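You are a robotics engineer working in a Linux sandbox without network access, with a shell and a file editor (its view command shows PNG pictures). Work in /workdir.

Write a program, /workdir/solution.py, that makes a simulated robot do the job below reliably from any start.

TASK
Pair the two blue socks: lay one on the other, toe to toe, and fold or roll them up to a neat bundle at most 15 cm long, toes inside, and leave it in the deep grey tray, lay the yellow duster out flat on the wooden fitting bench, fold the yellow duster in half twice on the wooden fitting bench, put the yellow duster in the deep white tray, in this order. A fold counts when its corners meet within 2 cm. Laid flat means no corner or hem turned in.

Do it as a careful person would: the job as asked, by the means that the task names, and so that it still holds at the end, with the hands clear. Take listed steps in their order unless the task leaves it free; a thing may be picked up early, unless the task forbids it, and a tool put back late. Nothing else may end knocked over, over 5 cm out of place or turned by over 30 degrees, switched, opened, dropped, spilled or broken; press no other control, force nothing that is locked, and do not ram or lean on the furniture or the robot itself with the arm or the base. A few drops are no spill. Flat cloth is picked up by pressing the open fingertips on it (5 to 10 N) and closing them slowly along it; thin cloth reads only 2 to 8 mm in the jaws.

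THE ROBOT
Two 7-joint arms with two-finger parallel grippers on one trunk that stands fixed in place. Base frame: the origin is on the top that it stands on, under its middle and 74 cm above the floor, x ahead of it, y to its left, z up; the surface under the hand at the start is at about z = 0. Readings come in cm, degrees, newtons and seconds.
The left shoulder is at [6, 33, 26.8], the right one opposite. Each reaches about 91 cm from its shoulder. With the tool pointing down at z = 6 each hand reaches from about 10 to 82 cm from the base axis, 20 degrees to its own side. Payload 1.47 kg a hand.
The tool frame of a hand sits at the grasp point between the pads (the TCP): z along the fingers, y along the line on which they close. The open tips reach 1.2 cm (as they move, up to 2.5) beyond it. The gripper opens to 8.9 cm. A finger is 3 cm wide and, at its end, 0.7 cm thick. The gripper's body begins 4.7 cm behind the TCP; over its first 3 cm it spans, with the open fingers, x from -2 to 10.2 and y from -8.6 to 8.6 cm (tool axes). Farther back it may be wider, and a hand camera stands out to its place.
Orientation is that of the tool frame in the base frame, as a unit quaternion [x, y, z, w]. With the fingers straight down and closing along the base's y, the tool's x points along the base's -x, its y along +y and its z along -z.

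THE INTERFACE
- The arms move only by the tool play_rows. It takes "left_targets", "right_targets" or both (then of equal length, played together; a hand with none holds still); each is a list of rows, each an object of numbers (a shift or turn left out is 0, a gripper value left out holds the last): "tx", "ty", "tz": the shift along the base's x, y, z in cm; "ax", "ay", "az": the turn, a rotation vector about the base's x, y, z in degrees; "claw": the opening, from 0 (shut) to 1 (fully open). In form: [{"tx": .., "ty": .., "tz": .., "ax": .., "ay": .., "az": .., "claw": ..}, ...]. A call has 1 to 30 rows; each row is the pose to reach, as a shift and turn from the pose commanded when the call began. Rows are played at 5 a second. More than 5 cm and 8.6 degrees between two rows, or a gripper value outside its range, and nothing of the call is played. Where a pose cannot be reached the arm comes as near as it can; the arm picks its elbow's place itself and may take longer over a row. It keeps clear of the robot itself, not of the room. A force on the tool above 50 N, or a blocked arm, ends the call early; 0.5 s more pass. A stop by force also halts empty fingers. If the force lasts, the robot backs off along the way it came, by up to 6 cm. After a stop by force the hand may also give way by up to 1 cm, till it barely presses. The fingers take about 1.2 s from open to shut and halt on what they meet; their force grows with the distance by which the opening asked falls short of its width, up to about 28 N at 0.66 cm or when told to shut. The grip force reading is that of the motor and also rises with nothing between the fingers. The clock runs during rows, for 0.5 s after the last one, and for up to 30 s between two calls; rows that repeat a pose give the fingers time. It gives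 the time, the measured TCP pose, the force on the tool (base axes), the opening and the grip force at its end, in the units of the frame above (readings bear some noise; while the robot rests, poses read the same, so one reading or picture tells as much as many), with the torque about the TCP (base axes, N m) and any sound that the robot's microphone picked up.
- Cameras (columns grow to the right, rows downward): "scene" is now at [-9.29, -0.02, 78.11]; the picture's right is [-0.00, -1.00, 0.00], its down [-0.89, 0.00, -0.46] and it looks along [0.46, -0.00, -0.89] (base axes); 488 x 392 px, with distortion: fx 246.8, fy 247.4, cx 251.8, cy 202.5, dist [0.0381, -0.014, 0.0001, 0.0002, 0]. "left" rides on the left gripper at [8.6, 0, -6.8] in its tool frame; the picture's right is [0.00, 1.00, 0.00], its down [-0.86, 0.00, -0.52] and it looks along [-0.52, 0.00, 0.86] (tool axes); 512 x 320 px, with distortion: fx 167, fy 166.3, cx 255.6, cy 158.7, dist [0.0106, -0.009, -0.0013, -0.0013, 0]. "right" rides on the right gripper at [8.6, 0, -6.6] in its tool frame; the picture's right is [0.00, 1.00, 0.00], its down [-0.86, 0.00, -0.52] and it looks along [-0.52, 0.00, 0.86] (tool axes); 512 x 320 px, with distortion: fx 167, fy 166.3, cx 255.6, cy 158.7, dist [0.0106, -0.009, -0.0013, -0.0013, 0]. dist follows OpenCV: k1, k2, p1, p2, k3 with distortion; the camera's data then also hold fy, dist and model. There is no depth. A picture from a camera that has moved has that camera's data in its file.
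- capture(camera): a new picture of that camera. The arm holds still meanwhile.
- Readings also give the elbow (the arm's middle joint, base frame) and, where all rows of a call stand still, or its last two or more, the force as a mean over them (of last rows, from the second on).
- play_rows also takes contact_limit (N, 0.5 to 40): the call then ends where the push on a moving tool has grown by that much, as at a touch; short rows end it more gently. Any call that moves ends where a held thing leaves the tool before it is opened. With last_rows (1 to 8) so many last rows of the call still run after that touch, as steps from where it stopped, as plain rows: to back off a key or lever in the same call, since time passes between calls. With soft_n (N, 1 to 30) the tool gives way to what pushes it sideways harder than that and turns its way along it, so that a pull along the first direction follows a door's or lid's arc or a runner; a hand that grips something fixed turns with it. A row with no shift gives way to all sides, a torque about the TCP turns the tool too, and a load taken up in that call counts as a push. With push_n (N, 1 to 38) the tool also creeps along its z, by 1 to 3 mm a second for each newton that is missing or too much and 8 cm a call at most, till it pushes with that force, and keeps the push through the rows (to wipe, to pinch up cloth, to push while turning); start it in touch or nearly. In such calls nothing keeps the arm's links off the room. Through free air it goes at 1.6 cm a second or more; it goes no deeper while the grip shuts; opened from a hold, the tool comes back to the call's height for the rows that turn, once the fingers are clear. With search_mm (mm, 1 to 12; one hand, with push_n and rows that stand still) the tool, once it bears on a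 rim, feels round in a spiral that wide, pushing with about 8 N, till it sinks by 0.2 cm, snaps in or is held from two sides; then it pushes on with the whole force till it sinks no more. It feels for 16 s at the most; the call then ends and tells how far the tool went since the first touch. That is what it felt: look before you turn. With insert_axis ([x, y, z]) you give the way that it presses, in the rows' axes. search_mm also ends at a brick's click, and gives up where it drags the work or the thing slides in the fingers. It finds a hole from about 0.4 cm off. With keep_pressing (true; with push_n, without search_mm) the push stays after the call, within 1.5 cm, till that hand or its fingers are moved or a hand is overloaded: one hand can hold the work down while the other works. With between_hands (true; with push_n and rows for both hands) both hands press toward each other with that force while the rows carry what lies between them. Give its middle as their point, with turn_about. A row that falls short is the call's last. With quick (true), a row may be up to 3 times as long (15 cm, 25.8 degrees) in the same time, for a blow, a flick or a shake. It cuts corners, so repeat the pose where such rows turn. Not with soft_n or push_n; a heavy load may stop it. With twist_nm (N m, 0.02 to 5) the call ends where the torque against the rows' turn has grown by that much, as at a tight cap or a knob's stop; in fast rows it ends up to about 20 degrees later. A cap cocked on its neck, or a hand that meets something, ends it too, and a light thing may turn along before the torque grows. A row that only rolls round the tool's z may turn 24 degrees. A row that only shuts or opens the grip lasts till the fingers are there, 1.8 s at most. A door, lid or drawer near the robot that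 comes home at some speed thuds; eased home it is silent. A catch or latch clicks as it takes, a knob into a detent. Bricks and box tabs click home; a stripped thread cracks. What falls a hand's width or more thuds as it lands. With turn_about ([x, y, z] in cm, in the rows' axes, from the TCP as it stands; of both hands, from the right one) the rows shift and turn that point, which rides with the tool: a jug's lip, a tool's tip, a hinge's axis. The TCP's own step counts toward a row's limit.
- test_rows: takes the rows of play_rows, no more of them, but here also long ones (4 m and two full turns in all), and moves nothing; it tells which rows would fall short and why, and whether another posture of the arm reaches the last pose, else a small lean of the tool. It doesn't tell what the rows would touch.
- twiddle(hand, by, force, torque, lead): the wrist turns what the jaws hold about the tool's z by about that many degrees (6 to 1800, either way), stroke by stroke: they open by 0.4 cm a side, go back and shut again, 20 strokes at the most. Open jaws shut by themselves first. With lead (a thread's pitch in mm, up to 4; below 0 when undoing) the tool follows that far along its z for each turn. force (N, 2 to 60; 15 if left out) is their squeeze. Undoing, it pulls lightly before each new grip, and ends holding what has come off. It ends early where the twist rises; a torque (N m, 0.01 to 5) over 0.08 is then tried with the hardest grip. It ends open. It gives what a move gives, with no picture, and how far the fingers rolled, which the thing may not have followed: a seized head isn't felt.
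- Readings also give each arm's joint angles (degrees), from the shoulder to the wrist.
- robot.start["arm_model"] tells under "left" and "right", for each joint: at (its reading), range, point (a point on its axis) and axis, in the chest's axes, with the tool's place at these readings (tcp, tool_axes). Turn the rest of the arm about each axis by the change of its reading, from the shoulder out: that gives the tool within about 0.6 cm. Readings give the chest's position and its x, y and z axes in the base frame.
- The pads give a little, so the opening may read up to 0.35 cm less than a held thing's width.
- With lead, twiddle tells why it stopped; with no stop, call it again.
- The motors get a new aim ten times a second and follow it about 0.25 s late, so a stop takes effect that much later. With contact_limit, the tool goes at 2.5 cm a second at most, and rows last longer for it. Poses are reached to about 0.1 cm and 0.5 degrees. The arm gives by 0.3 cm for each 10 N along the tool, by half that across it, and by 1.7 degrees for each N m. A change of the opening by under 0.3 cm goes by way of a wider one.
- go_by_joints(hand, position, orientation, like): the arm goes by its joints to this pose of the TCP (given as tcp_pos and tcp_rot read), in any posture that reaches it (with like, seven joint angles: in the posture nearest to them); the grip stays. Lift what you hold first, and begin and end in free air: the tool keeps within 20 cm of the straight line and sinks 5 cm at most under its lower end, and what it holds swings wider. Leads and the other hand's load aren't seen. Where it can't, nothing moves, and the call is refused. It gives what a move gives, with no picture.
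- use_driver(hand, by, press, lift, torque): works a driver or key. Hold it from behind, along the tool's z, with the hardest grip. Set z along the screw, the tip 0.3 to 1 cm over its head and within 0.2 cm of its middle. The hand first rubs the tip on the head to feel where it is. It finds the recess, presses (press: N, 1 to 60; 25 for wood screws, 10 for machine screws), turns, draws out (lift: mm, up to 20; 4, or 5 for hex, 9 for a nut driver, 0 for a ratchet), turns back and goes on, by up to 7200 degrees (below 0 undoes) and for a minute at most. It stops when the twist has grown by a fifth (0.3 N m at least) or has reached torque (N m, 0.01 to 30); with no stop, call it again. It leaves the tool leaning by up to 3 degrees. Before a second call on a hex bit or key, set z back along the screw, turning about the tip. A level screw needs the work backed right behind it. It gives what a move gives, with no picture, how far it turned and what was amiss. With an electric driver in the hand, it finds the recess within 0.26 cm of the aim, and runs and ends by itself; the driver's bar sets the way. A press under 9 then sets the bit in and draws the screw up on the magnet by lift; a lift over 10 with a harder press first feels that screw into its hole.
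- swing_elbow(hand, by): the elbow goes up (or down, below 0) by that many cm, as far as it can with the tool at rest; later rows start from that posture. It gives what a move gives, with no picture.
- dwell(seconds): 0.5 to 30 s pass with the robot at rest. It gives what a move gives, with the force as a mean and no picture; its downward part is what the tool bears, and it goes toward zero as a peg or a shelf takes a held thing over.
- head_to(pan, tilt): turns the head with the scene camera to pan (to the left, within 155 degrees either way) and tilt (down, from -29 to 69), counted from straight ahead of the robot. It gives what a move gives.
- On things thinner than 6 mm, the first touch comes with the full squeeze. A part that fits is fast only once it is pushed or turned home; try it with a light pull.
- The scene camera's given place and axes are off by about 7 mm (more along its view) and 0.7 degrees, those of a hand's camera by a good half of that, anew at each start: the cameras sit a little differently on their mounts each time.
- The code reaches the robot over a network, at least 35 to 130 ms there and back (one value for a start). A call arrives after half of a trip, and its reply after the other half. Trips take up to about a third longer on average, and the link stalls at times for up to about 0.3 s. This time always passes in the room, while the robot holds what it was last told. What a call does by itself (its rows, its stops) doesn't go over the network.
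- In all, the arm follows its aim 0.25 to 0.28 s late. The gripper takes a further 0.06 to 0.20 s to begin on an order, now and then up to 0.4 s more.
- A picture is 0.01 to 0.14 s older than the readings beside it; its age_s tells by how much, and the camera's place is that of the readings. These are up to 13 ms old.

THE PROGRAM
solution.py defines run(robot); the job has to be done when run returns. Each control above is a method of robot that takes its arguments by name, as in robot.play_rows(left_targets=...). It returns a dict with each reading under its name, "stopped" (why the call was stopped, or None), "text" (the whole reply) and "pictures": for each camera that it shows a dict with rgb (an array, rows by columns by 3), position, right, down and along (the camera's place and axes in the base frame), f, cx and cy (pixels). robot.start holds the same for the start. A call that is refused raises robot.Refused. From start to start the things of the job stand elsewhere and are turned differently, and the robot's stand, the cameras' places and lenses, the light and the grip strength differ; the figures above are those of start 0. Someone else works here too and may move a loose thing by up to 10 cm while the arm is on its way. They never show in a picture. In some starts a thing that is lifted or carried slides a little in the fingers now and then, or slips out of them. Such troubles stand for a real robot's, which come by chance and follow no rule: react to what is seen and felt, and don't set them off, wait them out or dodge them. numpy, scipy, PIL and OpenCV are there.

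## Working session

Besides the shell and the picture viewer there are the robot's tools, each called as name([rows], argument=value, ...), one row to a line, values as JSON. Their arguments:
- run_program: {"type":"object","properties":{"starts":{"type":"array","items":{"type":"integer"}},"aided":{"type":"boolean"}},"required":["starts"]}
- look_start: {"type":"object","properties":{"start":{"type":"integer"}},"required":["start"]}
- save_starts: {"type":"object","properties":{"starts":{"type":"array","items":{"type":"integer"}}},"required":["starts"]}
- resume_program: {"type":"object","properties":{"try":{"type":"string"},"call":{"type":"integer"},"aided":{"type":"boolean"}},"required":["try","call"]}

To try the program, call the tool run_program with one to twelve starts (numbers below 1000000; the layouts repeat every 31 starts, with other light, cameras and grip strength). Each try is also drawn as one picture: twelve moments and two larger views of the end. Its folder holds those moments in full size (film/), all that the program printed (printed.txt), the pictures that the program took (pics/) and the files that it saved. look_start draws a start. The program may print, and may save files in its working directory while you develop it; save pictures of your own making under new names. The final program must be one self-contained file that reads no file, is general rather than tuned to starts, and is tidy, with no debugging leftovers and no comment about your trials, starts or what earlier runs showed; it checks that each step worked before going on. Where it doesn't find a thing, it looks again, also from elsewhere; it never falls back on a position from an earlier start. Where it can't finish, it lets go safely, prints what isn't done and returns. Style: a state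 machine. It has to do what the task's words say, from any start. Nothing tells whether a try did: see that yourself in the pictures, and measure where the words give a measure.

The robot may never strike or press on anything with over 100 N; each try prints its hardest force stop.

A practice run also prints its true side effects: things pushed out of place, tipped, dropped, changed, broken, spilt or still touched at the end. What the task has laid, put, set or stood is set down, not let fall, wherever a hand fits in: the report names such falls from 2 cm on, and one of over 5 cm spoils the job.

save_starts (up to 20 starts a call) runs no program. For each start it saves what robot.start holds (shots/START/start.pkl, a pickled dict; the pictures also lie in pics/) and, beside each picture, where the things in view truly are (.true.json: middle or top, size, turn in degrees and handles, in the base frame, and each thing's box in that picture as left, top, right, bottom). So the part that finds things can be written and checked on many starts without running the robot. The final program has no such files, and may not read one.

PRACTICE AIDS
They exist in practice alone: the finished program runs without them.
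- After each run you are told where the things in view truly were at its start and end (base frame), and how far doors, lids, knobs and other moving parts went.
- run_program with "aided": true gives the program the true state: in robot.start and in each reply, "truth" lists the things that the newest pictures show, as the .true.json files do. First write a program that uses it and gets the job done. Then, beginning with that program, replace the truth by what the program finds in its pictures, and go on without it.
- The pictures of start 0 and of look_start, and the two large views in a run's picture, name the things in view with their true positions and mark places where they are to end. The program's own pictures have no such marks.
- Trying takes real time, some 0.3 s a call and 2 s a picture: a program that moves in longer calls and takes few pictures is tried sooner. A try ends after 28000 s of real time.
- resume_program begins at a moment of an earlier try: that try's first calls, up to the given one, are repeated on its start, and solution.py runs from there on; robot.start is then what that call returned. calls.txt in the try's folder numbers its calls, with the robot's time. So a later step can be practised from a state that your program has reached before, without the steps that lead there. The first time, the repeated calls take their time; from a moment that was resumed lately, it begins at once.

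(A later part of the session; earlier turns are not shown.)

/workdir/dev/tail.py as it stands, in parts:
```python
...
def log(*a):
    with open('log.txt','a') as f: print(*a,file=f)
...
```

run_program(starts=[436,437,462,434,435,438,439,440,441,442,446,464], aided=true)

```text
start 436: the program ran to its end; ended at 393 s after 214 calls; force stops 0; side effects: none; picture: runs/033_start436/film.png
truly, at the start (base frame, cm): deep grey tray top [1.9, 79.2, 0.4], turned -87.0 degrees; blue sock middle [34.9, 83.7, 0.3], its own corners (two of the hem, then the upper outer ends) [[16.9, 88.0, 0.6], [34.3, 75.2, 0.2], [54.4, 85.1, 0.3], [50.6, 91.7, 0.6]], the middle of its top edge [32.2, 84.8, 0.2], 100% lying open; blue sock middle [35.0, 72.0, 0.3], its own corners (two of the hem, then the upper outer ends) [[16.9, 76.3, 0.6], [34.3, 63.5, 0.2], [54.4, 73.4, 0.3], [50.6, 80.0, 0.6]], the middle of its top edge [32.2, 73.1, 0.2], 100% lying open; yellow duster middle [51.2, 57.5, 1.9], its own corners [[60.4, 63.7, 1.5], [59.6, 53.0, 0.3], [40.4, 51.5, 0.5], [55.3, 67.5, 1.5]], 30% lying open; wooden fitting bench top [29.5, 24.5, 0.0], turned -90.0 degrees; deep white tray top [6.8, 52.7, 0.4], turned 172.0 degrees; deep white tray middle [6.8, 52.7, 2.3], turned 172.0 degrees
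truly, at the end (base frame, cm): deep grey tray top [1.9, 79.2, 0.4], turned -87.0 degrees; blue sock middle [0.1, 81.4, 2.0], its own corners (two of the hem, then the upper outer ends) [[1.6, 79.1, 1.8], [3.7, 79.3, 2.4], [5.5, 78.9, 1.0], [5.1, 85.6, 1.3]], the middle of its top edge [1.8, 86.2, 1.6], 30% lying open; blue sock middle [0.4, 80.2, 2.0], its own corners (two of the hem, then the upper outer ends) [[0.0, 81.8, 2.2], [3.8, 75.6, 2.8], [5.7, 76.5, 0.6], [4.3, 83.3, 0.5]], the middle of its top edge [1.7, 84.3, 3.3], 37% lying open; yellow duster middle [50.6, 19.0, 1.2], its own corners [[56.9, 13.7, 2.5], [56.3, 11.7, 0.3], [56.5, 10.7, 1.2], [57.6, 12.1, 2.5]], 28% lying open; deep white tray top [6.8, 52.7, 0.4], turned 172.0 degrees; deep white tray middle [6.8, 52.7, 2.3], turned 172.0 degrees; deep grey tray middle [1.9, 79.2, 2.3], turned -87.0 degrees
Not done: putting it in the white tray.

start 437: the program ran to its end; ended at 392 s after 235 calls; force stops 0; side effects: none; picture: runs/033_start437/film.png
truly, at the start (base frame, cm): deep grey tray top [37.1, 52.4, 0.4], turned -143.0 degrees; blue sock middle [62.7, 34.4, 0.3], its own corners (two of the hem, then the upper outer ends) [[53.0, 50.3, 0.6], [56.3, 28.9, 0.2], [77.5, 21.7, 0.3], [79.4, 29.0, 0.6]], the middle of its top edge [61.5, 37.2, 0.2], 100% lying open; blue sock middle [54.4, 26.1, 0.3], its own corners (two of the hem, then the upper outer ends) [[44.7, 42.0, 0.6], [48.0, 20.6, 0.2], [69.2, 13.4, 0.3], [71.2, 20.7, 0.6]], the middle of its top edge [53.2, 28.9, 0.2], 100% lying open; yellow duster middle [55.6, 4.4, 1.9], its own corners [[66.6, 2.3, 1.5], [58.5, -4.7, 0.3], [43.8, 7.8, 0.5], [65.6, 8.6, 1.5]], 30% lying open; wooden fitting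 bench top [17.0, -3.5, 0.0], turned -135.0 degrees; deep white tray top [16.0, 11.4, 0.4], turned 52.0 degrees; deep grey tray middle [37.1, 52.4, 2.3], turned -143.0 degrees; deep white tray middle [16.0, 11.4, 2.3], turned 52.0 degrees
truly, at the end (base frame, cm): deep grey tray top [37.1, 52.4, 0.4], turned -143.0 degrees; blue sock middle [37.1, 54.8, 2.5], its own corners (two of the hem, then the upper outer ends) [[37.3, 53.1, 2.1], [35.4, 48.3, 2.4], [38.0, 50.3, 0.9], [41.4, 53.9, 0.9]], the middle of its top edge [41.4, 54.9, 2.5], 28% lying open; blue sock middle [37.2, 54.7, 2.3], its own corners (two of the hem, then the upper outer ends) [[37.5, 54.8, 2.7], [34.2, 50.1, 2.5], [36.6, 49.0, 0.6], [42.2, 53.1, 0.8]], the middle of its top edge [42.0, 54.7, 3.7], 32% lying open; yellow duster middle [36.7, 9.7, 1.3], its own corners [[28.3, 4.6, 0.7], [29.5, 3.6, 0.8], [30.4, 4.8, 0.3], [28.2, 6.1, 1.6]], 28% lying open; wooden fitting bench top [17.0, -3.5, 0.0], turned -135.0 degrees; deep white tray top [16.0, 11.4, 0.4], turned 52.0 degrees; deep white tray middle [16.0, 11.4, 2.3], turned 52.0 degrees
Not done: putting it in the white tray.

start 462: the program ran to its end; ended at 387 s after 221 calls; force stops 0; side effects: none; picture: runs/033_start462/film.png
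truly, at the start (base frame, cm): deep grey tray top [42.8, 59.3, 0.4], turned -125.0 degrees; blue sock middle [69.7, 41.5, 0.3], its own corners (two of the hem, then the upper outer ends) [[60.0, 57.3, 0.6], [63.3, 35.9, 0.2], [84.6, 28.7, 0.3], [86.5, 36.0, 0.6]], the middle of its top edge [68.6, 44.2, 0.2], 100% lying open; blue sock middle [61.5, 33.2, 0.3], its own corners (two of the hem, then the upper outer ends) [[51.8, 49.0, 0.6], [55.1, 27.7, 0.2], [76.3, 20.5, 0.3], [78.2, 27.8, 0.6]], the middle of its top edge [60.3, 35.9, 0.2], 100% lying open; yellow duster middle [62.7, 11.5, 1.9], its own corners [[73.6, 9.4, 1.5], [65.5, 2.4, 0.3], [50.8, 14.9, 0.5], [72.7, 15.6, 1.5]], 30% lying open; wooden fitting bench top [24.0, 3.5, 0.0], turned -135.0 degrees; deep white tray top [29.7, 36.4, 0.4], turned 58.0 degrees; deep grey tray middle [42.8, 59.3, 2.3], turned -125.0 degrees; deep white tray middle [29.7, 36.4, 2.3], turned 58.0 degrees
truly, at the end (base frame, cm): deep grey tray top [42.8, 59.3, 0.4], turned -125.0 degrees; blue sock middle [42.2, 60.1, 1.9], its own corners (two of the hem, then the upper outer ends) [[43.1, 59.4, 1.5], [44.3, 53.2, 2.6], [45.1, 56.5, 0.8], [47.8, 63.2, 1.6]], the middle of its top edge [46.7, 61.9, 2.0], 33% lying open; blue sock middle [42.7, 60.8, 1.9], its own corners (two of the hem, then the upper outer ends) [[43.5, 61.2, 1.5], [43.0, 54.5, 2.2], [46.3, 56.1, 0.6], [48.3, 62.4, 0.5]], the middle of its top edge [46.9, 62.7, 3.6], 38% lying open; yellow duster middle [60.2, 1.5, 0.7], its own corners [[74.8, 7.2, 0.3], [75.3, 7.6, 0.9], [56.3, -14.1, 0.8], [53.1, -13.1, 0.3]], 52% lying open; wooden fitting bench top [24.0, 3.5, 0.0], turned -135.0 degrees; deep white tray top [29.7, 36.4, 0.4], turned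 58.0 degrees; deep grey tray middle [42.8, 59.3, 2.3], turned -125.0 degrees; deep white tray middle [29.7, 36.4, 2.3], turned 58.0 degrees
Not done: folding it in half again; putting it in the white tray.

start 434: the program ran to its end; ended at 274 s after 140 calls; force stops 0; side effects: none; picture: runs/033_start434/film.png
truly, at the start (base frame, cm): blue sock middle [40.0, 58.6, 0.3], its own corners (two of the hem, then the upper outer ends) [[21.9, 63.0, 0.6], [39.4, 50.2, 0.2], [59.4, 60.1, 0.3], [55.7, 66.7, 0.6]], the middle of its top edge [37.2, 59.8, 0.2], 100% lying open; blue sock middle [40.0, 46.9, 0.3], its own corners (two of the hem, then the upper outer ends) [[21.9, 51.3, 0.6], [39.4, 38.5, 0.2], [59.4, 48.4, 0.3], [55.7, 55.0, 0.6]], the middle of its top edge [37.2, 48.1, 0.2], 100% lying open; yellow duster middle [56.2, 32.4, 1.9], its own corners [[65.4, 38.7, 1.5], [64.7, 28.0, 0.3], [45.4, 26.5, 0.5], [60.3, 42.5, 1.5]], 30% lying open; wooden fitting bench top [34.5, -0.5, 0.0], turned -90.0 degrees; deep white tray top [25.5, 9.8, 0.4], turned -34.0 degrees; deep white tray middle [25.5, 9.8, 2.3], turned -34.0 degrees
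truly, at the end (base frame, cm): deep grey tray top [7.2, 54.9, 0.4], turned -92.0 degrees; blue sock middle [40.0, 58.6, 0.3], its own corners (two of the hem, then the upper outer ends) [[21.9, 63.0, 0.6], [39.4, 50.2, 0.2], [59.4, 60.1, 0.3], [55.7, 66.7, 0.6]], the middle of its top edge [37.2, 59.8, 0.2], 100% lying open; blue sock middle [40.0, 46.9, 0.3], its own corners (two of the hem, then the upper outer ends) [[21.9, 51.3, 0.6], [39.4, 38.5, 0.2], [59.4, 48.4, 0.3], [55.7, 55.0, 0.6]], the middle of its top edge [37.2, 48.1, 0.2], 100% lying open; yellow duster middle [25.6, 10.8, 3.0], its own corners [[20.0, 17.0, 2.5], [22.7, 18.3, 1.2], [22.2, 19.6, 2.3], [20.9, 19.1, 2.9]], 18% lying open; wooden fitting bench top [34.5, -0.5, 0.0], turned -90.0 degrees; deep grey tray middle [7.2, 54.9, 2.3], turned -92.0 degrees; deep white tray middle [25.5, 9.8, 2.3], turned -34.0 degrees
The job is done.

start 435: the program ran to its end; ended at 288 s after 142 calls; force stops 0; side effects: none; picture: runs/033_start435/film.png
truly, at the start (base frame, cm): blue sock middle [40.0, 78.6, 0.3], its own corners (two of the hem, then the upper outer ends) [[21.9, 83.0, 0.6], [39.4, 70.2, 0.2], [59.4, 80.1, 0.3], [55.7, 86.7, 0.6]], the middle of its top edge [37.2, 79.8, 0.2], 100% lying open; blue sock middle [40.0, 66.9, 0.3], its own corners (two of the hem, then the upper outer ends) [[21.9, 71.3, 0.6], [39.4, 58.5, 0.2], [59.4, 68.4, 0.3], [55.7, 75.0, 0.6]], the middle of its top edge [37.2, 68.1, 0.2], 100% lying open; yellow duster middle [56.2, 52.4, 1.9], its own corners [[65.4, 58.7, 1.5], [64.7, 48.0, 0.3], [45.4, 46.5, 0.5], [60.3, 62.5, 1.5]], 30% lying open; wooden fitting bench top [34.5, 19.5, 0.0], turned -90.0 degrees; deep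 white tray top [30.2, 33.6, 0.4], turned 82.0 degrees; deep white tray middle [30.2, 33.6, 2.3], turned 82.0 degrees
truly, at the end (base frame, cm): blue sock middle [40.0, 78.6, 0.3], its own corners (two of the hem, then the upper outer ends) [[21.9, 83.0, 0.6], [39.4, 70.2, 0.2], [59.4, 80.1, 0.3], [55.7, 86.7, 0.6]], the middle of its top edge [37.2, 79.8, 0.2], 100% lying open; blue sock middle [40.0, 66.9, 0.3], its own corners (two of the hem, then the upper outer ends) [[21.9, 71.3, 0.6], [39.4, 58.5, 0.2], [59.4, 68.4, 0.3], [55.7, 75.0, 0.6]], the middle of its top edge [37.2, 68.1, 0.2], 100% lying open; yellow duster middle [31.2, 33.1, 3.0], its own corners [[39.6, 38.3, 2.8], [39.0, 35.9, 1.2], [39.4, 36.2, 4.8], [39.9, 36.9, 4.0]], 18% lying open; wooden fitting bench top [34.5, 19.5, 0.0], turned -90.0 degrees; deep white tray middle [30.2, 33.6, 2.3], turned 82.0 degrees
The job is done.

start 438: the program ran to its end; ended at 318 s after 156 calls; force stops 0; side effects: none; picture: runs/033_start438/film.png
truly, at the start (base frame, cm): blue sock middle [40.0, 58.7, 0.3], its own corners (two of the hem, then the upper outer ends) [[21.9, 63.0, 0.6], [39.3, 50.2, 0.2], [59.4, 60.1, 0.3], [55.6, 66.7, 0.6]], the middle of its top edge [37.2, 59.8, 0.2], 100% lying open; blue sock middle [40.0, 47.0, 0.3], its own corners (two of the hem, then the upper outer ends) [[21.9, 51.3, 0.6], [39.3, 38.5, 0.2], [59.4, 48.4, 0.3], [55.6, 55.0, 0.6]], the middle of its top edge [37.2, 48.1, 0.2], 100% lying open; yellow duster middle [56.2, 32.5, 1.9], its own corners [[65.4, 38.7, 1.5], [64.6, 28.0, 0.3], [45.4, 26.5, 0.5], [60.3, 42.5, 1.5]], 30% lying open; wooden fitting bench top [34.5, -0.5, 0.0], turned -90.0 degrees; deep white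 tray top [21.3, 16.4, 0.4], turned 8.0 degrees; deep grey tray middle [7.8, 52.7, 2.3], turned -171.0 degrees; deep white tray middle [21.3, 16.4, 2.3], turned 8.0 degrees
truly, at the end (base frame, cm): blue sock middle [40.0, 58.7, 0.3], its own corners (two of the hem, then the upper outer ends) [[21.9, 63.0, 0.6], [39.3, 50.2, 0.2], [59.4, 60.1, 0.3], [55.6, 66.7, 0.6]], the middle of its top edge [37.2, 59.8, 0.2], 100% lying open; blue sock middle [40.0, 47.0, 0.3], its own corners (two of the hem, then the upper outer ends) [[21.9, 51.3, 0.6], [39.3, 38.5, 0.2], [59.4, 48.4, 0.3], [55.6, 55.0, 0.6]], the middle of its top edge [37.2, 48.1, 0.2], 100% lying open; yellow duster middle [21.1, 15.5, 3.0], its own corners [[20.9, 18.4, 0.7], [28.4, 23.0, 1.8], [26.9, 24.9, 0.7], [25.9, 23.7, 0.7]], 19% lying open; wooden fitting bench top [34.5, -0.5, 0.0], turned -90.0 degrees; deep white tray top [21.3, 16.4, 0.4], turned 8.0 degrees; deep grey tray middle [7.8, 52.7, 2.3], turned -171.0 degrees; deep white tray middle [21.3, 16.4, 2.3], turned 8.0 degrees
The job is done.

start 439: the program ran to its end; ended at 385 s after 205 calls; force stops 1, the hardest at 53 N; side effects: none; picture: runs/033_start439/film.png
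truly, at the start (base frame, cm): deep grey tray top [45.9, 58.1, 0.4], turned -135.0 degrees; blue sock middle [73.3, 45.0, 0.3], its own corners (two of the hem, then the upper outer ends) [[63.6, 60.9, 0.6], [66.9, 39.5, 0.2], [88.1, 32.3, 0.3], [90.0, 39.6, 0.6]], the middle of its top edge [72.1, 47.8, 0.2], 100% lying open; blue sock middle [65.0, 36.7, 0.3], its own corners (two of the hem, then the upper outer ends) [[55.3, 52.6, 0.6], [58.6, 31.2, 0.2], [79.8, 24.0, 0.3], [81.8, 31.3, 0.6]], the middle of its top edge [63.8, 39.5, 0.2], 100% lying open; yellow duster middle [66.2, 15.0, 1.9], its own corners [[77.2, 12.9, 1.5], [69.1, 5.9, 0.3], [54.4, 18.4, 0.5], [76.2, 19.2, 1.5]], 30% lying open; wooden fitting bench top [27.6, 7.1, 0.0], turned -135.0 degrees; deep white tray top [36.6, 14.0, 0.4], turned -48.0 degrees; deep white tray middle [36.6, 14.0, 2.3], turned -48.0 degrees; deep grey tray middle [45.9, 58.1, 2.3], turned -135.0 degrees
truly, at the end (base frame, cm): deep grey tray top [45.9, 58.1, 0.4], turned -135.0 degrees; blue sock middle [73.3, 45.0, 0.3], its own corners (two of the hem, then the upper outer ends) [[63.6, 60.9, 0.6], [66.9, 39.5, 0.2], [88.1, 32.3, 0.3], [90.0, 39.6, 0.6]], the middle of its top edge [72.1, 47.8, 0.2], 100% lying open; blue sock middle [65.1, 36.8, 0.3], its own corners (two of the hem, then the upper outer ends) [[55.2, 52.6, 0.5], [58.9, 31.2, 0.2], [79.8, 24.3, 0.2], [81.9, 31.5, 0.6]], the middle of its top edge [63.9, 39.6, 0.2], 100% lying open; yellow duster middle [43.2, -14.3, 2.1], its own corners [[48.0, -11.2, 0.9], [37.6, -8.6, 0.3], [42.8, -9.8, 0.9], [37.8, -20.0, 1.4]], 25% lying open; wooden fitting bench top [27.6, 7.1, 0.0], turned -135.0 degrees; deep white tray top [36.5, 14.1, 0.4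], turned -48.0 degrees; deep white tray middle [36.5, 14.1, 2.3], turned -48.0 degrees
Not done: laying the duster out flat; folding the duster in half; folding it in half again; putting it in the white tray.

start 440: the program ran to its end; ended at 381 s after 173 calls; force stops 0; side effects: none; picture: runs/033_start440/film.png
truly, at the start (base frame, cm): deep grey tray top [4.8, 80.7, 0.4], turned 176.0 degrees; blue sock middle [35.0, 83.6, 0.3], its own corners (two of the hem, then the upper outer ends) [[16.9, 88.0, 0.6], [34.4, 75.2, 0.2], [54.4, 85.1, 0.3], [50.7, 91.7, 0.6]], the middle of its top edge [32.2, 84.8, 0.2], 100% lying open; blue sock middle [35.0, 71.9, 0.3], its own corners (two of the hem, then the upper outer ends) [[16.9, 76.3, 0.6], [34.4, 63.5, 0.2], [54.4, 73.4, 0.3], [50.7, 80.0, 0.6]], the middle of its top edge [32.2, 73.1, 0.2], 100% lying open; yellow duster middle [51.2, 57.4, 1.9], its own corners [[60.4, 63.7, 1.5], [59.7, 53.0, 0.3], [40.4, 51.5, 0.5], [55.3, 67.5, 1.5]], 30% lying open; wooden fitting bench top [29.5, 24.5, 0.0], turned -90.0 degrees; deep white tray middle [13.0, 51.1, 2.3], turned -92.0 degrees
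truly, at the end (base frame, cm): deep grey tray top [4.8, 80.7, 0.4], turned 176.0 degrees; blue sock middle [35.0, 83.6, 0.3], its own corners (two of the hem, then the upper outer ends) [[16.9, 88.0, 0.6], [34.4, 75.2, 0.2], [54.4, 85.1, 0.3], [50.7, 91.7, 0.6]], the middle of its top edge [32.2, 84.8, 0.2], 100% lying open; blue sock middle [35.0, 71.9, 0.3], its own corners (two of the hem, then the upper outer ends) [[16.9, 76.3, 0.6], [34.4, 63.5, 0.2], [54.4, 73.4, 0.3], [50.7, 80.0, 0.6]], the middle of its top edge [32.2, 73.1, 0.2], 100% lying open; yellow duster middle [46.8, 17.2, 0.6], its own corners [[38.9, 34.0, 0.5], [55.8, 28.9, 0.3], [42.4, 6.6, 0.3], [32.2, 5.3, 1.0]], 74% lying open; wooden fitting bench top [29.5, 24.5, 0.0], turned -90.0 degrees; deep white tray top [13.0, 51.1, 0.4], turned -92.0 degrees
Not done: laying the duster out flat; folding the duster in half; folding it in half again; putting it in the white tray.

start 441: the program ran to its end; ended at 218 s after 130 calls; force stops 0; side effects: none; picture: runs/033_start441/film.png
truly, at the start (base frame, cm): blue sock middle [40.0, 58.6, 0.3], its own corners (two of the hem, then the upper outer ends) [[21.9, 63.0, 0.6], [39.4, 50.2, 0.2], [59.4, 60.1, 0.3], [55.7, 66.7, 0.6]], the middle of its top edge [37.2, 59.8, 0.2], 100% lying open; blue sock middle [40.0, 46.9, 0.3], its own corners (two of the hem, then the upper outer ends) [[21.9, 51.3, 0.6], [39.4, 38.5, 0.2], [59.4, 48.4, 0.3], [55.7, 55.0, 0.6]], the middle of its top edge [37.2, 48.1, 0.2], 100% lying open; yellow duster middle [56.2, 32.4, 1.9], its own corners [[65.4, 38.7, 1.5], [64.7, 28.0, 0.3], [45.4, 26.5, 0.5], [60.3, 42.5, 1.5]], 30% lying open; wooden fitting bench top [34.5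, -0.5, 0.0], turned -90.0 degrees; deep white tray top [16.5, 13.0, 0.4], turned 88.0 degrees; deep grey tray middle [11.6, 51.8, 2.3], turned -89.0 degrees; deep white tray middle [16.5, 13.0, 2.3], turned 88.0 degrees
truly, at the end (base frame, cm): blue sock middle [40.0, 58.6, 0.3], its own corners (two of the hem, then the upper outer ends) [[21.9, 63.0, 0.6], [39.4, 50.2, 0.2], [59.4, 60.1, 0.3], [55.7, 66.7, 0.6]], the middle of its top edge [37.2, 59.8, 0.2], 100% lying open; blue sock middle [39.6, 46.8, 0.3], its own corners (two of the hem, then the upper outer ends) [[21.8, 51.5, 0.5], [38.9, 38.6, 0.1], [58.8, 48.0, 0.2], [55.1, 54.5, 0.6]], the middle of its top edge [36.9, 47.9, 0.1], 100% lying open; yellow duster middle [42.8, 35.8, 1.4], its own corners [[40.9, 45.4, 1.4], [39.7, 44.5, 2.9], [40.0, 44.8, 0.7], [39.7, 44.4, 1.4]], 26% lying open; wooden fitting bench top [34.5, -0.5, 0.0], turned -90.0 degrees; deep white tray top [16.5, 13.0, 0.4], turned 88.0 degrees; deep grey tray middle [11.6, 51.8, 2.3], turned -89.0 degrees
Giving up at stow_duster. Last setback: the duster moved.
Not done: putting it in the white tray.

start 442: the program ran to its end; ended at 301 s after 168 calls; force stops 0; side effects: none; picture: runs/033_start442/film.png
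truly, at the start (base frame, cm): blue sock middle [40.0, 58.6, 0.3], its own corners (two of the hem, then the upper outer ends) [[21.9, 63.0, 0.6], [39.4, 50.2, 0.2], [59.4, 60.1, 0.3], [55.7, 66.7, 0.6]], the middle of its top edge [37.2, 59.8, 0.2], 100% lying open; blue sock middle [40.0, 46.9, 0.3], its own corners (two of the hem, then the upper outer ends) [[21.9, 51.3, 0.6], [39.4, 38.5, 0.2], [59.4, 48.4, 0.3], [55.7, 55.0, 0.6]], the middle of its top edge [37.2, 48.1, 0.2], 100% lying open; yellow duster middle [56.2, 32.4, 1.9], its own corners [[65.4, 38.7, 1.5], [64.7, 28.0, 0.3], [45.4, 26.5, 0.5], [60.3, 42.5, 1.5]], 30% lying open; wooden fitting bench top [34.5, -0.5, 0.0], turned -90.0 degrees; deep white tray top [23.7, 15.4, 0.4], turned -98.0 degrees; deep white tray middle [23.7, 15.4, 2.3], turned -98.0 degrees; deep grey tray middle [9.8, 53.5, 2.3], turned -98.0 degrees
truly, at the end (base frame, cm): blue sock middle [40.0, 58.6, 0.3], its own corners (two of the hem, then the upper outer ends) [[21.9, 63.0, 0.6], [39.4, 50.2, 0.2], [59.4, 60.1, 0.3], [55.7, 66.7, 0.6]], the middle of its top edge [37.2, 59.8, 0.2], 100% lying open; blue sock middle [40.0, 46.9, 0.3], its own corners (two of the hem, then the upper outer ends) [[21.9, 51.3, 0.6], [39.4, 38.5, 0.2], [59.4, 48.4, 0.3], [55.7, 55.0, 0.6]], the middle of its top edge [37.2, 48.1, 0.2], 100% lying open; yellow duster middle [25.2, 15.8, 3.0], its own corners [[17.3, 12.6, 2.0], [17.1, 10.9, 2.2], [17.2, 10.7, 1.4], [20.2, 14.3, 0.7]], 18% lying open; wooden fitting bench top [34.5, -0.5, 0.0], turned -90.0 degrees; deep white tray top [23.7, 15.4, 0.4], turned -98.0 degrees; deep grey tray middle [9.8, 53.5, 2.3], turned -98.0 degrees; deep white tray middle [23.7, 15.4, 2.3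], turned -98.0 degrees
The job is done.

start 446: the program ran to its end; ended at 332 s after 204 calls; force stops 0; side effects: none; picture: runs/033_start446/film.png
truly, at the start (base frame, cm): deep grey tray top [43.6, 59.8, 0.4], turned -129.0 degrees; blue sock middle [69.7, 41.5, 0.3], its own corners (two of the hem, then the upper outer ends) [[60.0, 57.3, 0.6], [63.3, 35.9, 0.2], [84.6, 28.7, 0.3], [86.5, 36.0, 0.6]], the middle of its top edge [68.6, 44.2, 0.2], 100% lying open; blue sock middle [61.5, 33.2, 0.3], its own corners (two of the hem, then the upper outer ends) [[51.8, 49.0, 0.6], [55.1, 27.7, 0.2], [76.3, 20.5, 0.3], [78.2, 27.8, 0.6]], the middle of its top edge [60.3, 35.9, 0.2], 100% lying open; yellow duster middle [62.7, 11.5, 1.9], its own corners [[73.6, 9.4, 1.5], [65.5, 2.4, 0.3], [50.8, 14.9, 0.5], [72.7, 15.6, 1.5]], 30% lying open; wooden fitting bench top [24.0, 3.5, 0.0], turned -135.0 degrees; deep white tray top [26.4, 38.4, 0.4], turned -147.0 degrees; deep grey tray middle [43.6, 59.8, 2.3], turned -129.0 degrees; deep white tray middle [26.4, 38.4, 2.3], turned -147.0 degrees
truly, at the end (base frame, cm): deep grey tray top [43.6, 59.8, 0.4], turned -129.0 degrees; blue sock middle [69.7, 41.5, 0.3], its own corners (two of the hem, then the upper outer ends) [[60.0, 57.3, 0.6], [63.3, 35.9, 0.2], [84.6, 28.7, 0.3], [86.5, 36.0, 0.6]], the middle of its top edge [68.6, 44.2, 0.2], 100% lying open; blue sock middle [61.5, 33.2, 0.3], its own corners (two of the hem, then the upper outer ends) [[51.7, 49.1, 0.5], [55.1, 27.7, 0.1], [76.3, 20.5, 0.2], [78.2, 27.8, 0.6]], the middle of its top edge [60.3, 36.0, 0.2], 100% lying open; yellow duster middle [27.1, 37.4, 2.9], its own corners [[29.2, 46.1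, 1.7], [31.3, 46.0, 2.0], [30.0, 46.7, 3.4], [29.1, 45.5, 4.9]], 17% lying open; wooden fitting bench top [24.0, 3.5, 0.0], turned -135.0 degrees; deep white tray middle [26.4, 38.4, 2.3], turned -147.0 degrees; deep grey tray middle [43.6, 59.8, 2.3], turned -129.0 degrees
The job is done.

start 464: the program ran to its end; ended at 293 s after 156 calls; force stops 0; side effects: none; picture: runs/033_start464/film.png
truly, at the start (base frame, cm): deep grey tray top [3.0, 64.0, 0.4], turned -98.0 degrees; blue sock middle [35.0, 73.7, 0.3], its own corners (two of the hem, then the upper outer ends) [[16.9, 78.0, 0.6], [34.3, 65.2, 0.2], [54.4, 75.1, 0.3], [50.6, 81.7, 0.6]], the middle of its top edge [32.2, 74.8, 0.2], 100% lying open; blue sock middle [35.0, 62.0, 0.3], its own corners (two of the hem, then the upper outer ends) [[16.9, 66.3, 0.6], [34.3, 53.5, 0.2], [54.4, 63.4, 0.3], [50.6, 70.0, 0.6]], the middle of its top edge [32.2, 63.1, 0.2], 100% lying open; yellow duster middle [51.2, 47.5, 1.9], its own corners [[60.4, 53.7, 1.5], [59.6, 43.0, 0.3], [40.4, 41.5, 0.5], [55.3, 57.5, 1.5]], 30% lying open; wooden fitting bench top [29.5, 14.5, 0.0], turned -90.0 degrees; deep white tray top [29.1, 25.0, 0.4], turned -172.0 degrees; deep white tray middle [29.1, 25.0, 2.3], turned -172.0 degrees
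truly, at the end (base frame, cm): deep grey tray top [3.0, 64.0, 0.4], turned -98.0 degrees; blue sock middle [35.0, 62.0, 0.3], its own corners (two of the hem, then the upper outer ends) [[16.9, 66.3, 0.6], [34.3, 53.5, 0.2], [54.4, 63.4, 0.3], [50.6, 70.0, 0.6]], the middle of its top edge [32.2, 63.1, 0.2], 100% lying open; yellow duster middle [29.2, 25.7, 2.9], its own corners [[35.8, 31.4, 0.7], [36.5, 29.2, 2.0], [36.9, 31.3, 2.2], [36.1, 32.6, 2.3]], 18% lying open; wooden fitting bench top [29.5, 14.5, 0.0], turned -90.0 degrees; deep white tray top [29.0, 25.0, 0.4], turned -172.0 degrees; deep grey tray middle [3.0, 64.0, 2.3], turned -98.0 degrees; deep white tray middle [29.0, 25.0, 2.3], turned -172.0 degrees
The job is done.
```

```bash
cd /workdir; cat > dev/rr.sh <<'E'
#!/bin/bash
# rr.sh RUN: result lines of each start
cd /workdir; for d in runs/$1_start*; do s=${d##*start}; echo "--- $s L$((s%31)) $(grep -o ' t[0-9][0-9.]* ' $d/log.txt | tail -1) $(grep '^== ' $d/log.txt | grep -vE 'inspect|look|tray' | sed 's/== //; s/_duster//; s/fold_in_//; s/_socks/S/' | tr '\n' ' ')"; grep -E "^(R |SETBACK|\w*Error|NOIRON|${2:-XXX})" $d/log.txt | cut -c1-170; done
E
chmod +x dev/rr.sh; dev/rr.sh 033 'PIN|HELD'
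```

```text
--- 434 L0  t274.0  drag spread half quarter iron stow stow stow 
HELD 0.61 0.65
HELD 0.87
PIN z1.68 F3.6
R f2 R1 S m2.3 u 1.1,0.8,-1.2 v -0.2,0.2,0.1 z 0.3,1.0,2.2,2.5 top 3.3 size 15.5,15.3 area 225
R iron(1, 0)(-2, 3) l0.25 m2.4 u 1.1,0.8,-1.3 v -0.3,0.2,0.3 z 0.3,1.0,2.2,2.4 top 3.3 size 15.5,15.5 area 228
R stow off1.0 m3.2 u 2.9,2.6,0.4 v -1.2,-0.5,0.4 z 0.8,1.6,3.0,3.1 top 5.2 size 16.7,13.7 area 172
R again off0.0 m3.1 u 3.1,2.7,0.5 v -0.4,0.5,0.2 z 0.7,0.8,2.3,3.3 top 5.7 size 11.4,18.4 area 148
R again off2.0 m3.4 u -0.1,-1.5,-2.9 v 1.4,1.2,-0.6 z 1.2,2.3,2.9,2.5 top 6.4 size 10.6,19.2 area 143
--- 435 L1  t288.2  drag spread half quarter iron stow stow stow 
HELD 0.73 0.85
HELD 1.03
R f2 R2 L m1.6 u 1.1,-0.2,-0.4 v -0.0,0.8,0.0 z 0.3,0.9,1.5,2.7 top 3.4 size 16.0,14.8 area 223
R iron(1, 0)(-2, 3) l0.6 m1.7 u 1.2,-0.2,-0.6 v -0.1,0.7,0.2 z 0.3,0.9,1.5,2.5 top 3.4 size 16.0,14.7 area 222
R stow off0.0 m3.0 u 2.5,1.6,1.4 v -1.7,-0.6,-1.2 z 0.7,1.3,2.4,3.5 top 5.4 size 17.2,13.1 area 166
R again off1.0 m2.9 u 2.9,1.4,1.0 v 0.1,0.9,0.4 z 0.7,2.3,3.5,4.4 top 5.9 size 12.1,17.5 area 142
R again off2.0 m2.5 u 2.4,1.1,0.3 v 0.4,0.8,0.4 z 1.2,2.8,4.0,4.8 top 5.9 size 12.4,17.5 area 153
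--- 436 L2  t392.7  survey draw_sock stackS fold_toes fold_heels stowS drag spread spread half quarter 
HELD 0.53
HELD 0.86
HELD 1.84
HELD 0.82 0.98
HELD 1.04
PIN z1.73 F2.9
R f2 R1 S m3.0 u 1.0,-0.6,-2.1 v 0.3,1.2,0.3 z 0.3,1.2,2.5,2.5 top 3.9 size 15.9,16.3 area 235
--- 437 L3  t391.6  survey draw_sock draw_sock stackS fold_toes fold_heels stowS drag spread half quarter 
HELD 0.48
HELD 0.98
HELD 1.77
SETBACK no clear view of the duster
HELD 0.69 0.67
HELD 0.91
PIN z2.25 F4.5
R f2 R1 S m2.8 u 1.4,0.6,-0.8 v 0.6,2.0,2.4 z 0.3,0.8,0.7,1.6 top 3.9 size 15.1,17.3 area 234
--- 438 L4  t317.3  drag spread spread half quarter iron stow stow stow 
HELD 0.52 1.01
HELD 1.13
PIN z1.78 F2.2
R f2 R1 S m1.7 u 1.3,0.5,-0.0 v -1.1,0.3,-1.0 z 0.3,0.9,1.2,2.1 top 4.3 size 15.2,15.8 area 226
R iron(1, 1)(-1, -1) l0.25 m1.8 u 1.3,0.5,-0.1 v -1.1,0.5,-0.5 z 0.3,0.8,1.2,2.0 top 4.0 size 15.2,15.8 area 226
R stow off1.0 m15.9 u 15.4,15.4,14.3 v -4.0,-1.8,-2.0 z 2.3,0.7,0.7,2.6 top 5.4 size 16.7,15.1 area 199
R again off2.0 m8.1 u 6.0,7.2,5.7 v 1.5,3.8,4.1 z 0.7,0.7,1.7,3.4 top 6.6 size 18.0,14.0 area 175
R again off0.0 m8.8 u -0.6,-0.6,-3.0 v 7.3,8.8,8.3 z 0.7,0.7,0.7,1.8 top 6.9 size 11.1,20.7 area 164
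--- 439 L5  t385.3  drag spread drag drag drag peel drag drag drag peel 
SETBACK stopped in row 4 (left hand): the force on the tool passed its limit at 53 N (the readings are from after the stop); the commanded pose is now the measured one
SETBACK a move was refused: it found no way there; nothing moved
SETBACK stopped in row 3 (right hand): the arm was blocked; the commanded pose is now the measured one
--- 440 L6  t381.1  drag drag spread peel drag spread spread spread 
--- 441 L7  t218.0  drag spread drag half quarter stow stow stow stow stow stow 
HELD 0.76 0.85
HELD 1.23
PIN z2.03 F2.4
R f2 R1 L m1.6 u -0.5,1.0,-0.4 v 0.1,-0.5,0.1 z 0.7,1.4,1.4,2.9 top 4.1 size 15.6,14.6 area 222
SETBACK the duster moved
R stow off0.0 m1.6 u -0.5,1.0,-0.4 v 0.1,-0.5,0.1 z 0.7,1.4,1.4,2.9 top 4.1 size 15.5,14.6 area 221
SETBACK the duster moved
R stow off0.0 m1.6 u -0.5,1.0,-0.4 v 0.1,-0.5,0.1 z 0.7,1.4,1.4,2.9 top 4.1 size 15.5,14.6 area 220
SETBACK the duster moved
R stow off0.0 m1.6 u -0.5,1.0,-0.4 v 0.1,-0.5,0.1 z 0.7,1.4,1.4,2.9 top 4.1 size 15.6,14.6 area 221
SETBACK the duster moved
R stow off0.0 m1.6 u -0.5,1.0,-0.4 v 0.1,-0.5,0.1 z 0.7,1.4,1.4,2.9 top 4.1 size 15.6,14.6 area 221
SETBACK the duster moved
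R stow off0.0 m1.6 u -0.5,1.0,-0.4 v 0.1,-0.5,0.1 z 0.7,1.4,1.4,2.9 top 4.1 size 15.5,14.5 area 221
SETBACK the duster moved
R stow off0.0 m1.6 u -0.5,1.0,-0.4 v 0.1,-0.5,0.1 z 0.7,1.4,1.4,2.9 top 4.1 size 15.6,14.5 area 221
--- 442 L8  t301.1  drag spread spread half quarter stow stow stow stow 
HELD 0.49 0.47
HELD 1.04
R f2 R2 L m1.8 u 1.2,1.7,0.4 v -0.5,-0.7,-0.9 z 0.3,0.8,1.3,2.2 top 3.6 size 16.3,14.7 area 222
R stow off1.0 m2.8 u 2.0,2.6,2.3 v -0.5,-1.2,-1.5 z 1.5,1.6,1.8,3.4 top 5.0 size 16.3,13.3 area 170
R again off0.0 m3.5 u 2.7,3.4,2.9 v 0.9,0.9,0.3 z 0.7,2.3,2.6,4.4 top 5.9 size 9.5,19.6 area 138
R again off2.0 m5.1 u 4.4,4.1,2.5 v 2.5,2.9,2.9 z 0.7,0.7,1.2,1.8 top 5.9 size 11.7,17.6 area 148
R again off1.0 m4.7 u 1.8,1.5,0.1 v 4.3,4.3,3.4 z 0.7,1.4,2.2,2.0 top 6.3 size 11.8,18.3 area 148
--- 446 L12  t332.1  drag spread spread half quarter iron stow stow 
SETBACK the right hand holds nothing
HELD 0.75 0.89
HELD 1.06
PIN z1.99 F2.5
R f2 R1 L m2.3 u 0.9,0.3,-1.3 v -0.5,0.4,-0.4 z 0.3,1.3,1.6,2.4 top 4.2 size 15.9,14.5 area 221
R iron(1, 0)(-2, 3) l0.25 m1.5 u 0.9,0.3,-0.6 v -0.4,0.4,-0.4 z 0.3,1.2,1.5,2.3 top 4.2 size 15.9,14.6 area 222
R stow off2.0 m1.7 u 1.3,0.4,-0.3 v -0.3,0.7,-0.3 z 0.9,1.9,2.9,4.3 top 5.4 size 12.0,17.8 area 164
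R again off0.0 m2.3 u 2.1,0.7,-0.0 v 0.2,0.7,-0.6 z 1.7,2.0,3.4,4.9 top 6.0 size 10.7,19.9 area 143
--- 462 L28  t386.4  survey draw_sock stackS fold_toes fold_heels stowS drag drag spread spread half 
HELD 0.63
HELD 0.93
HELD 1.85
HELD 0.61 0.7
--- 464 L30  t293.0  drag spread spread half quarter iron stow stow stow 
HELD 0.84 0.7
HELD 1.21
R f2 R2 S m2.3 u 1.0,-0.0,-1.3 v -0.3,0.2,-0.0 z 0.3,0.9,1.6,2.5 top 3.8 size 15.3,15.2 area 222
R iron(1, 0)(-2, 3) l0.25 m2.5 u 1.1,0.1,-1.4 v -0.3,0.1,0.1 z 0.3,0.9,1.5,2.5 top 3.7 size 15.3,15.1 area 222
R stow off1.0 m2.8 u 2.6,1.6,0.3 v -0.9,0.0,-0.4 z 1.1,1.2,1.9,3.3 top 5.0 size 12.8,17.3 area 178
R again off0.0 m3.0 u 2.4,0.9,-0.6 v -0.3,0.4,-0.4 z 0.7,2.0,2.3,3.6 top 5.6 size 11.6,18.9 area 158
R again off2.0 m3.4 u 0.5,-0.9,-1.9 v 1.1,0.6,-1.3 z 0.7,2.3,2.2,2.0 top 5.9 size 10.9,18.9 area 143
```

```bash
cd /workdir; ls runs/033_start434/views | tr '\n' ' '; cat dev/v_raw.py dev/v_zoom.py; R=033 S=0.8 python dev/v_raw.py 4 '434:*quarter*' '434:*duster2*' '434:*stow*' '434:*duster3*'
```

```text
004_left_inspect_duster0.pkl 007_left_drag_duster.pkl 016_left_inspect_duster0.pkl 020_left_spread_duster.pkl 021_right_spread_duster.pkl 036_right_inspect_duster0.pkl 041_left_fold_in_half.pkl 042_right_fold_in_half.pkl 045_left_fold_in_half.pkl 046_right_fold_in_half.pkl 058_left_inspect_duster1.pkl 063_right_fold_in_quarter.pkl 065_right_fold_in_quarter.pkl 070_right_fold_in_quarter.pkl 073_right_fold_in_quarter.pkl 075_right_fold_in_quarter.pkl 079_right_inspect_duster2.pkl 088_right_look.pkl 091_right_stow_duster.pkl 097_right_stow_duster.pkl 104_right_inspect_duster3.pkl 109_left_stow_duster.pkl 115_left_stow_duster.pkl 122_left_look.pkl 127_right_stow_duster.pkl 133_right_stow_duster.pkl 140_right_look.pkl exec(open('/workdir/dev/t1.py').read())
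import os
# v_raw.py cols start:pattern ...: raw pictures
cols=int(sys.argv[1]); ims=[]; sc=float(os.environ.get('S',0.75))
for a in sys.argv[2:]:
    s,p=a.split(':')
    for f in views(s,p if '*' in p else p+'*',os.environ.get('R','*')):
        v=pv(f); im=cv2.resize(np.clip(v.rgb*float(os.environ.get('G',1)),0,255).astype(np.uint8),None,fx=sc,fy=sc,interpolation=cv2.INTER_AREA); text(im,f'{s} {os.path.basename(f)[:-4]}'); ims.append(im)
tile(ims,cols)
exec(open('/workdir/dev/t1.py').read())
import os
# v_zoom.py cols start:pattern:slice ...: the middle of hand pictures, enlarged
ims=[]; sc=float(os.environ.get('S',1.4)); x0,x1,y0,y1=eval(os.environ.get('B','156,356,90,260'))
for a in sys.argv[2:]:
    s,p,*k=a.split(':'); fs=views(s,p,os.environ.get('R','*'))
    for f in ([fs[int(i)] for i in k[0].split(',') if -len(fs)<=int(i)<len(fs)] if k else fs):
        im=cv2.resize(np.clip(pv(f).rgb[y0:y1,x0:x1]*float(os.environ.get('G',1.1)),0,255).astype(np.uint8),None,fx=sc,fy=sc,interpolation=cv2.INTER_CUBIC); text(im,f'{s} {os.path.basename(f)[:3]}'); ims.append(im)
tile(ims,int(sys.argv[1]))
```

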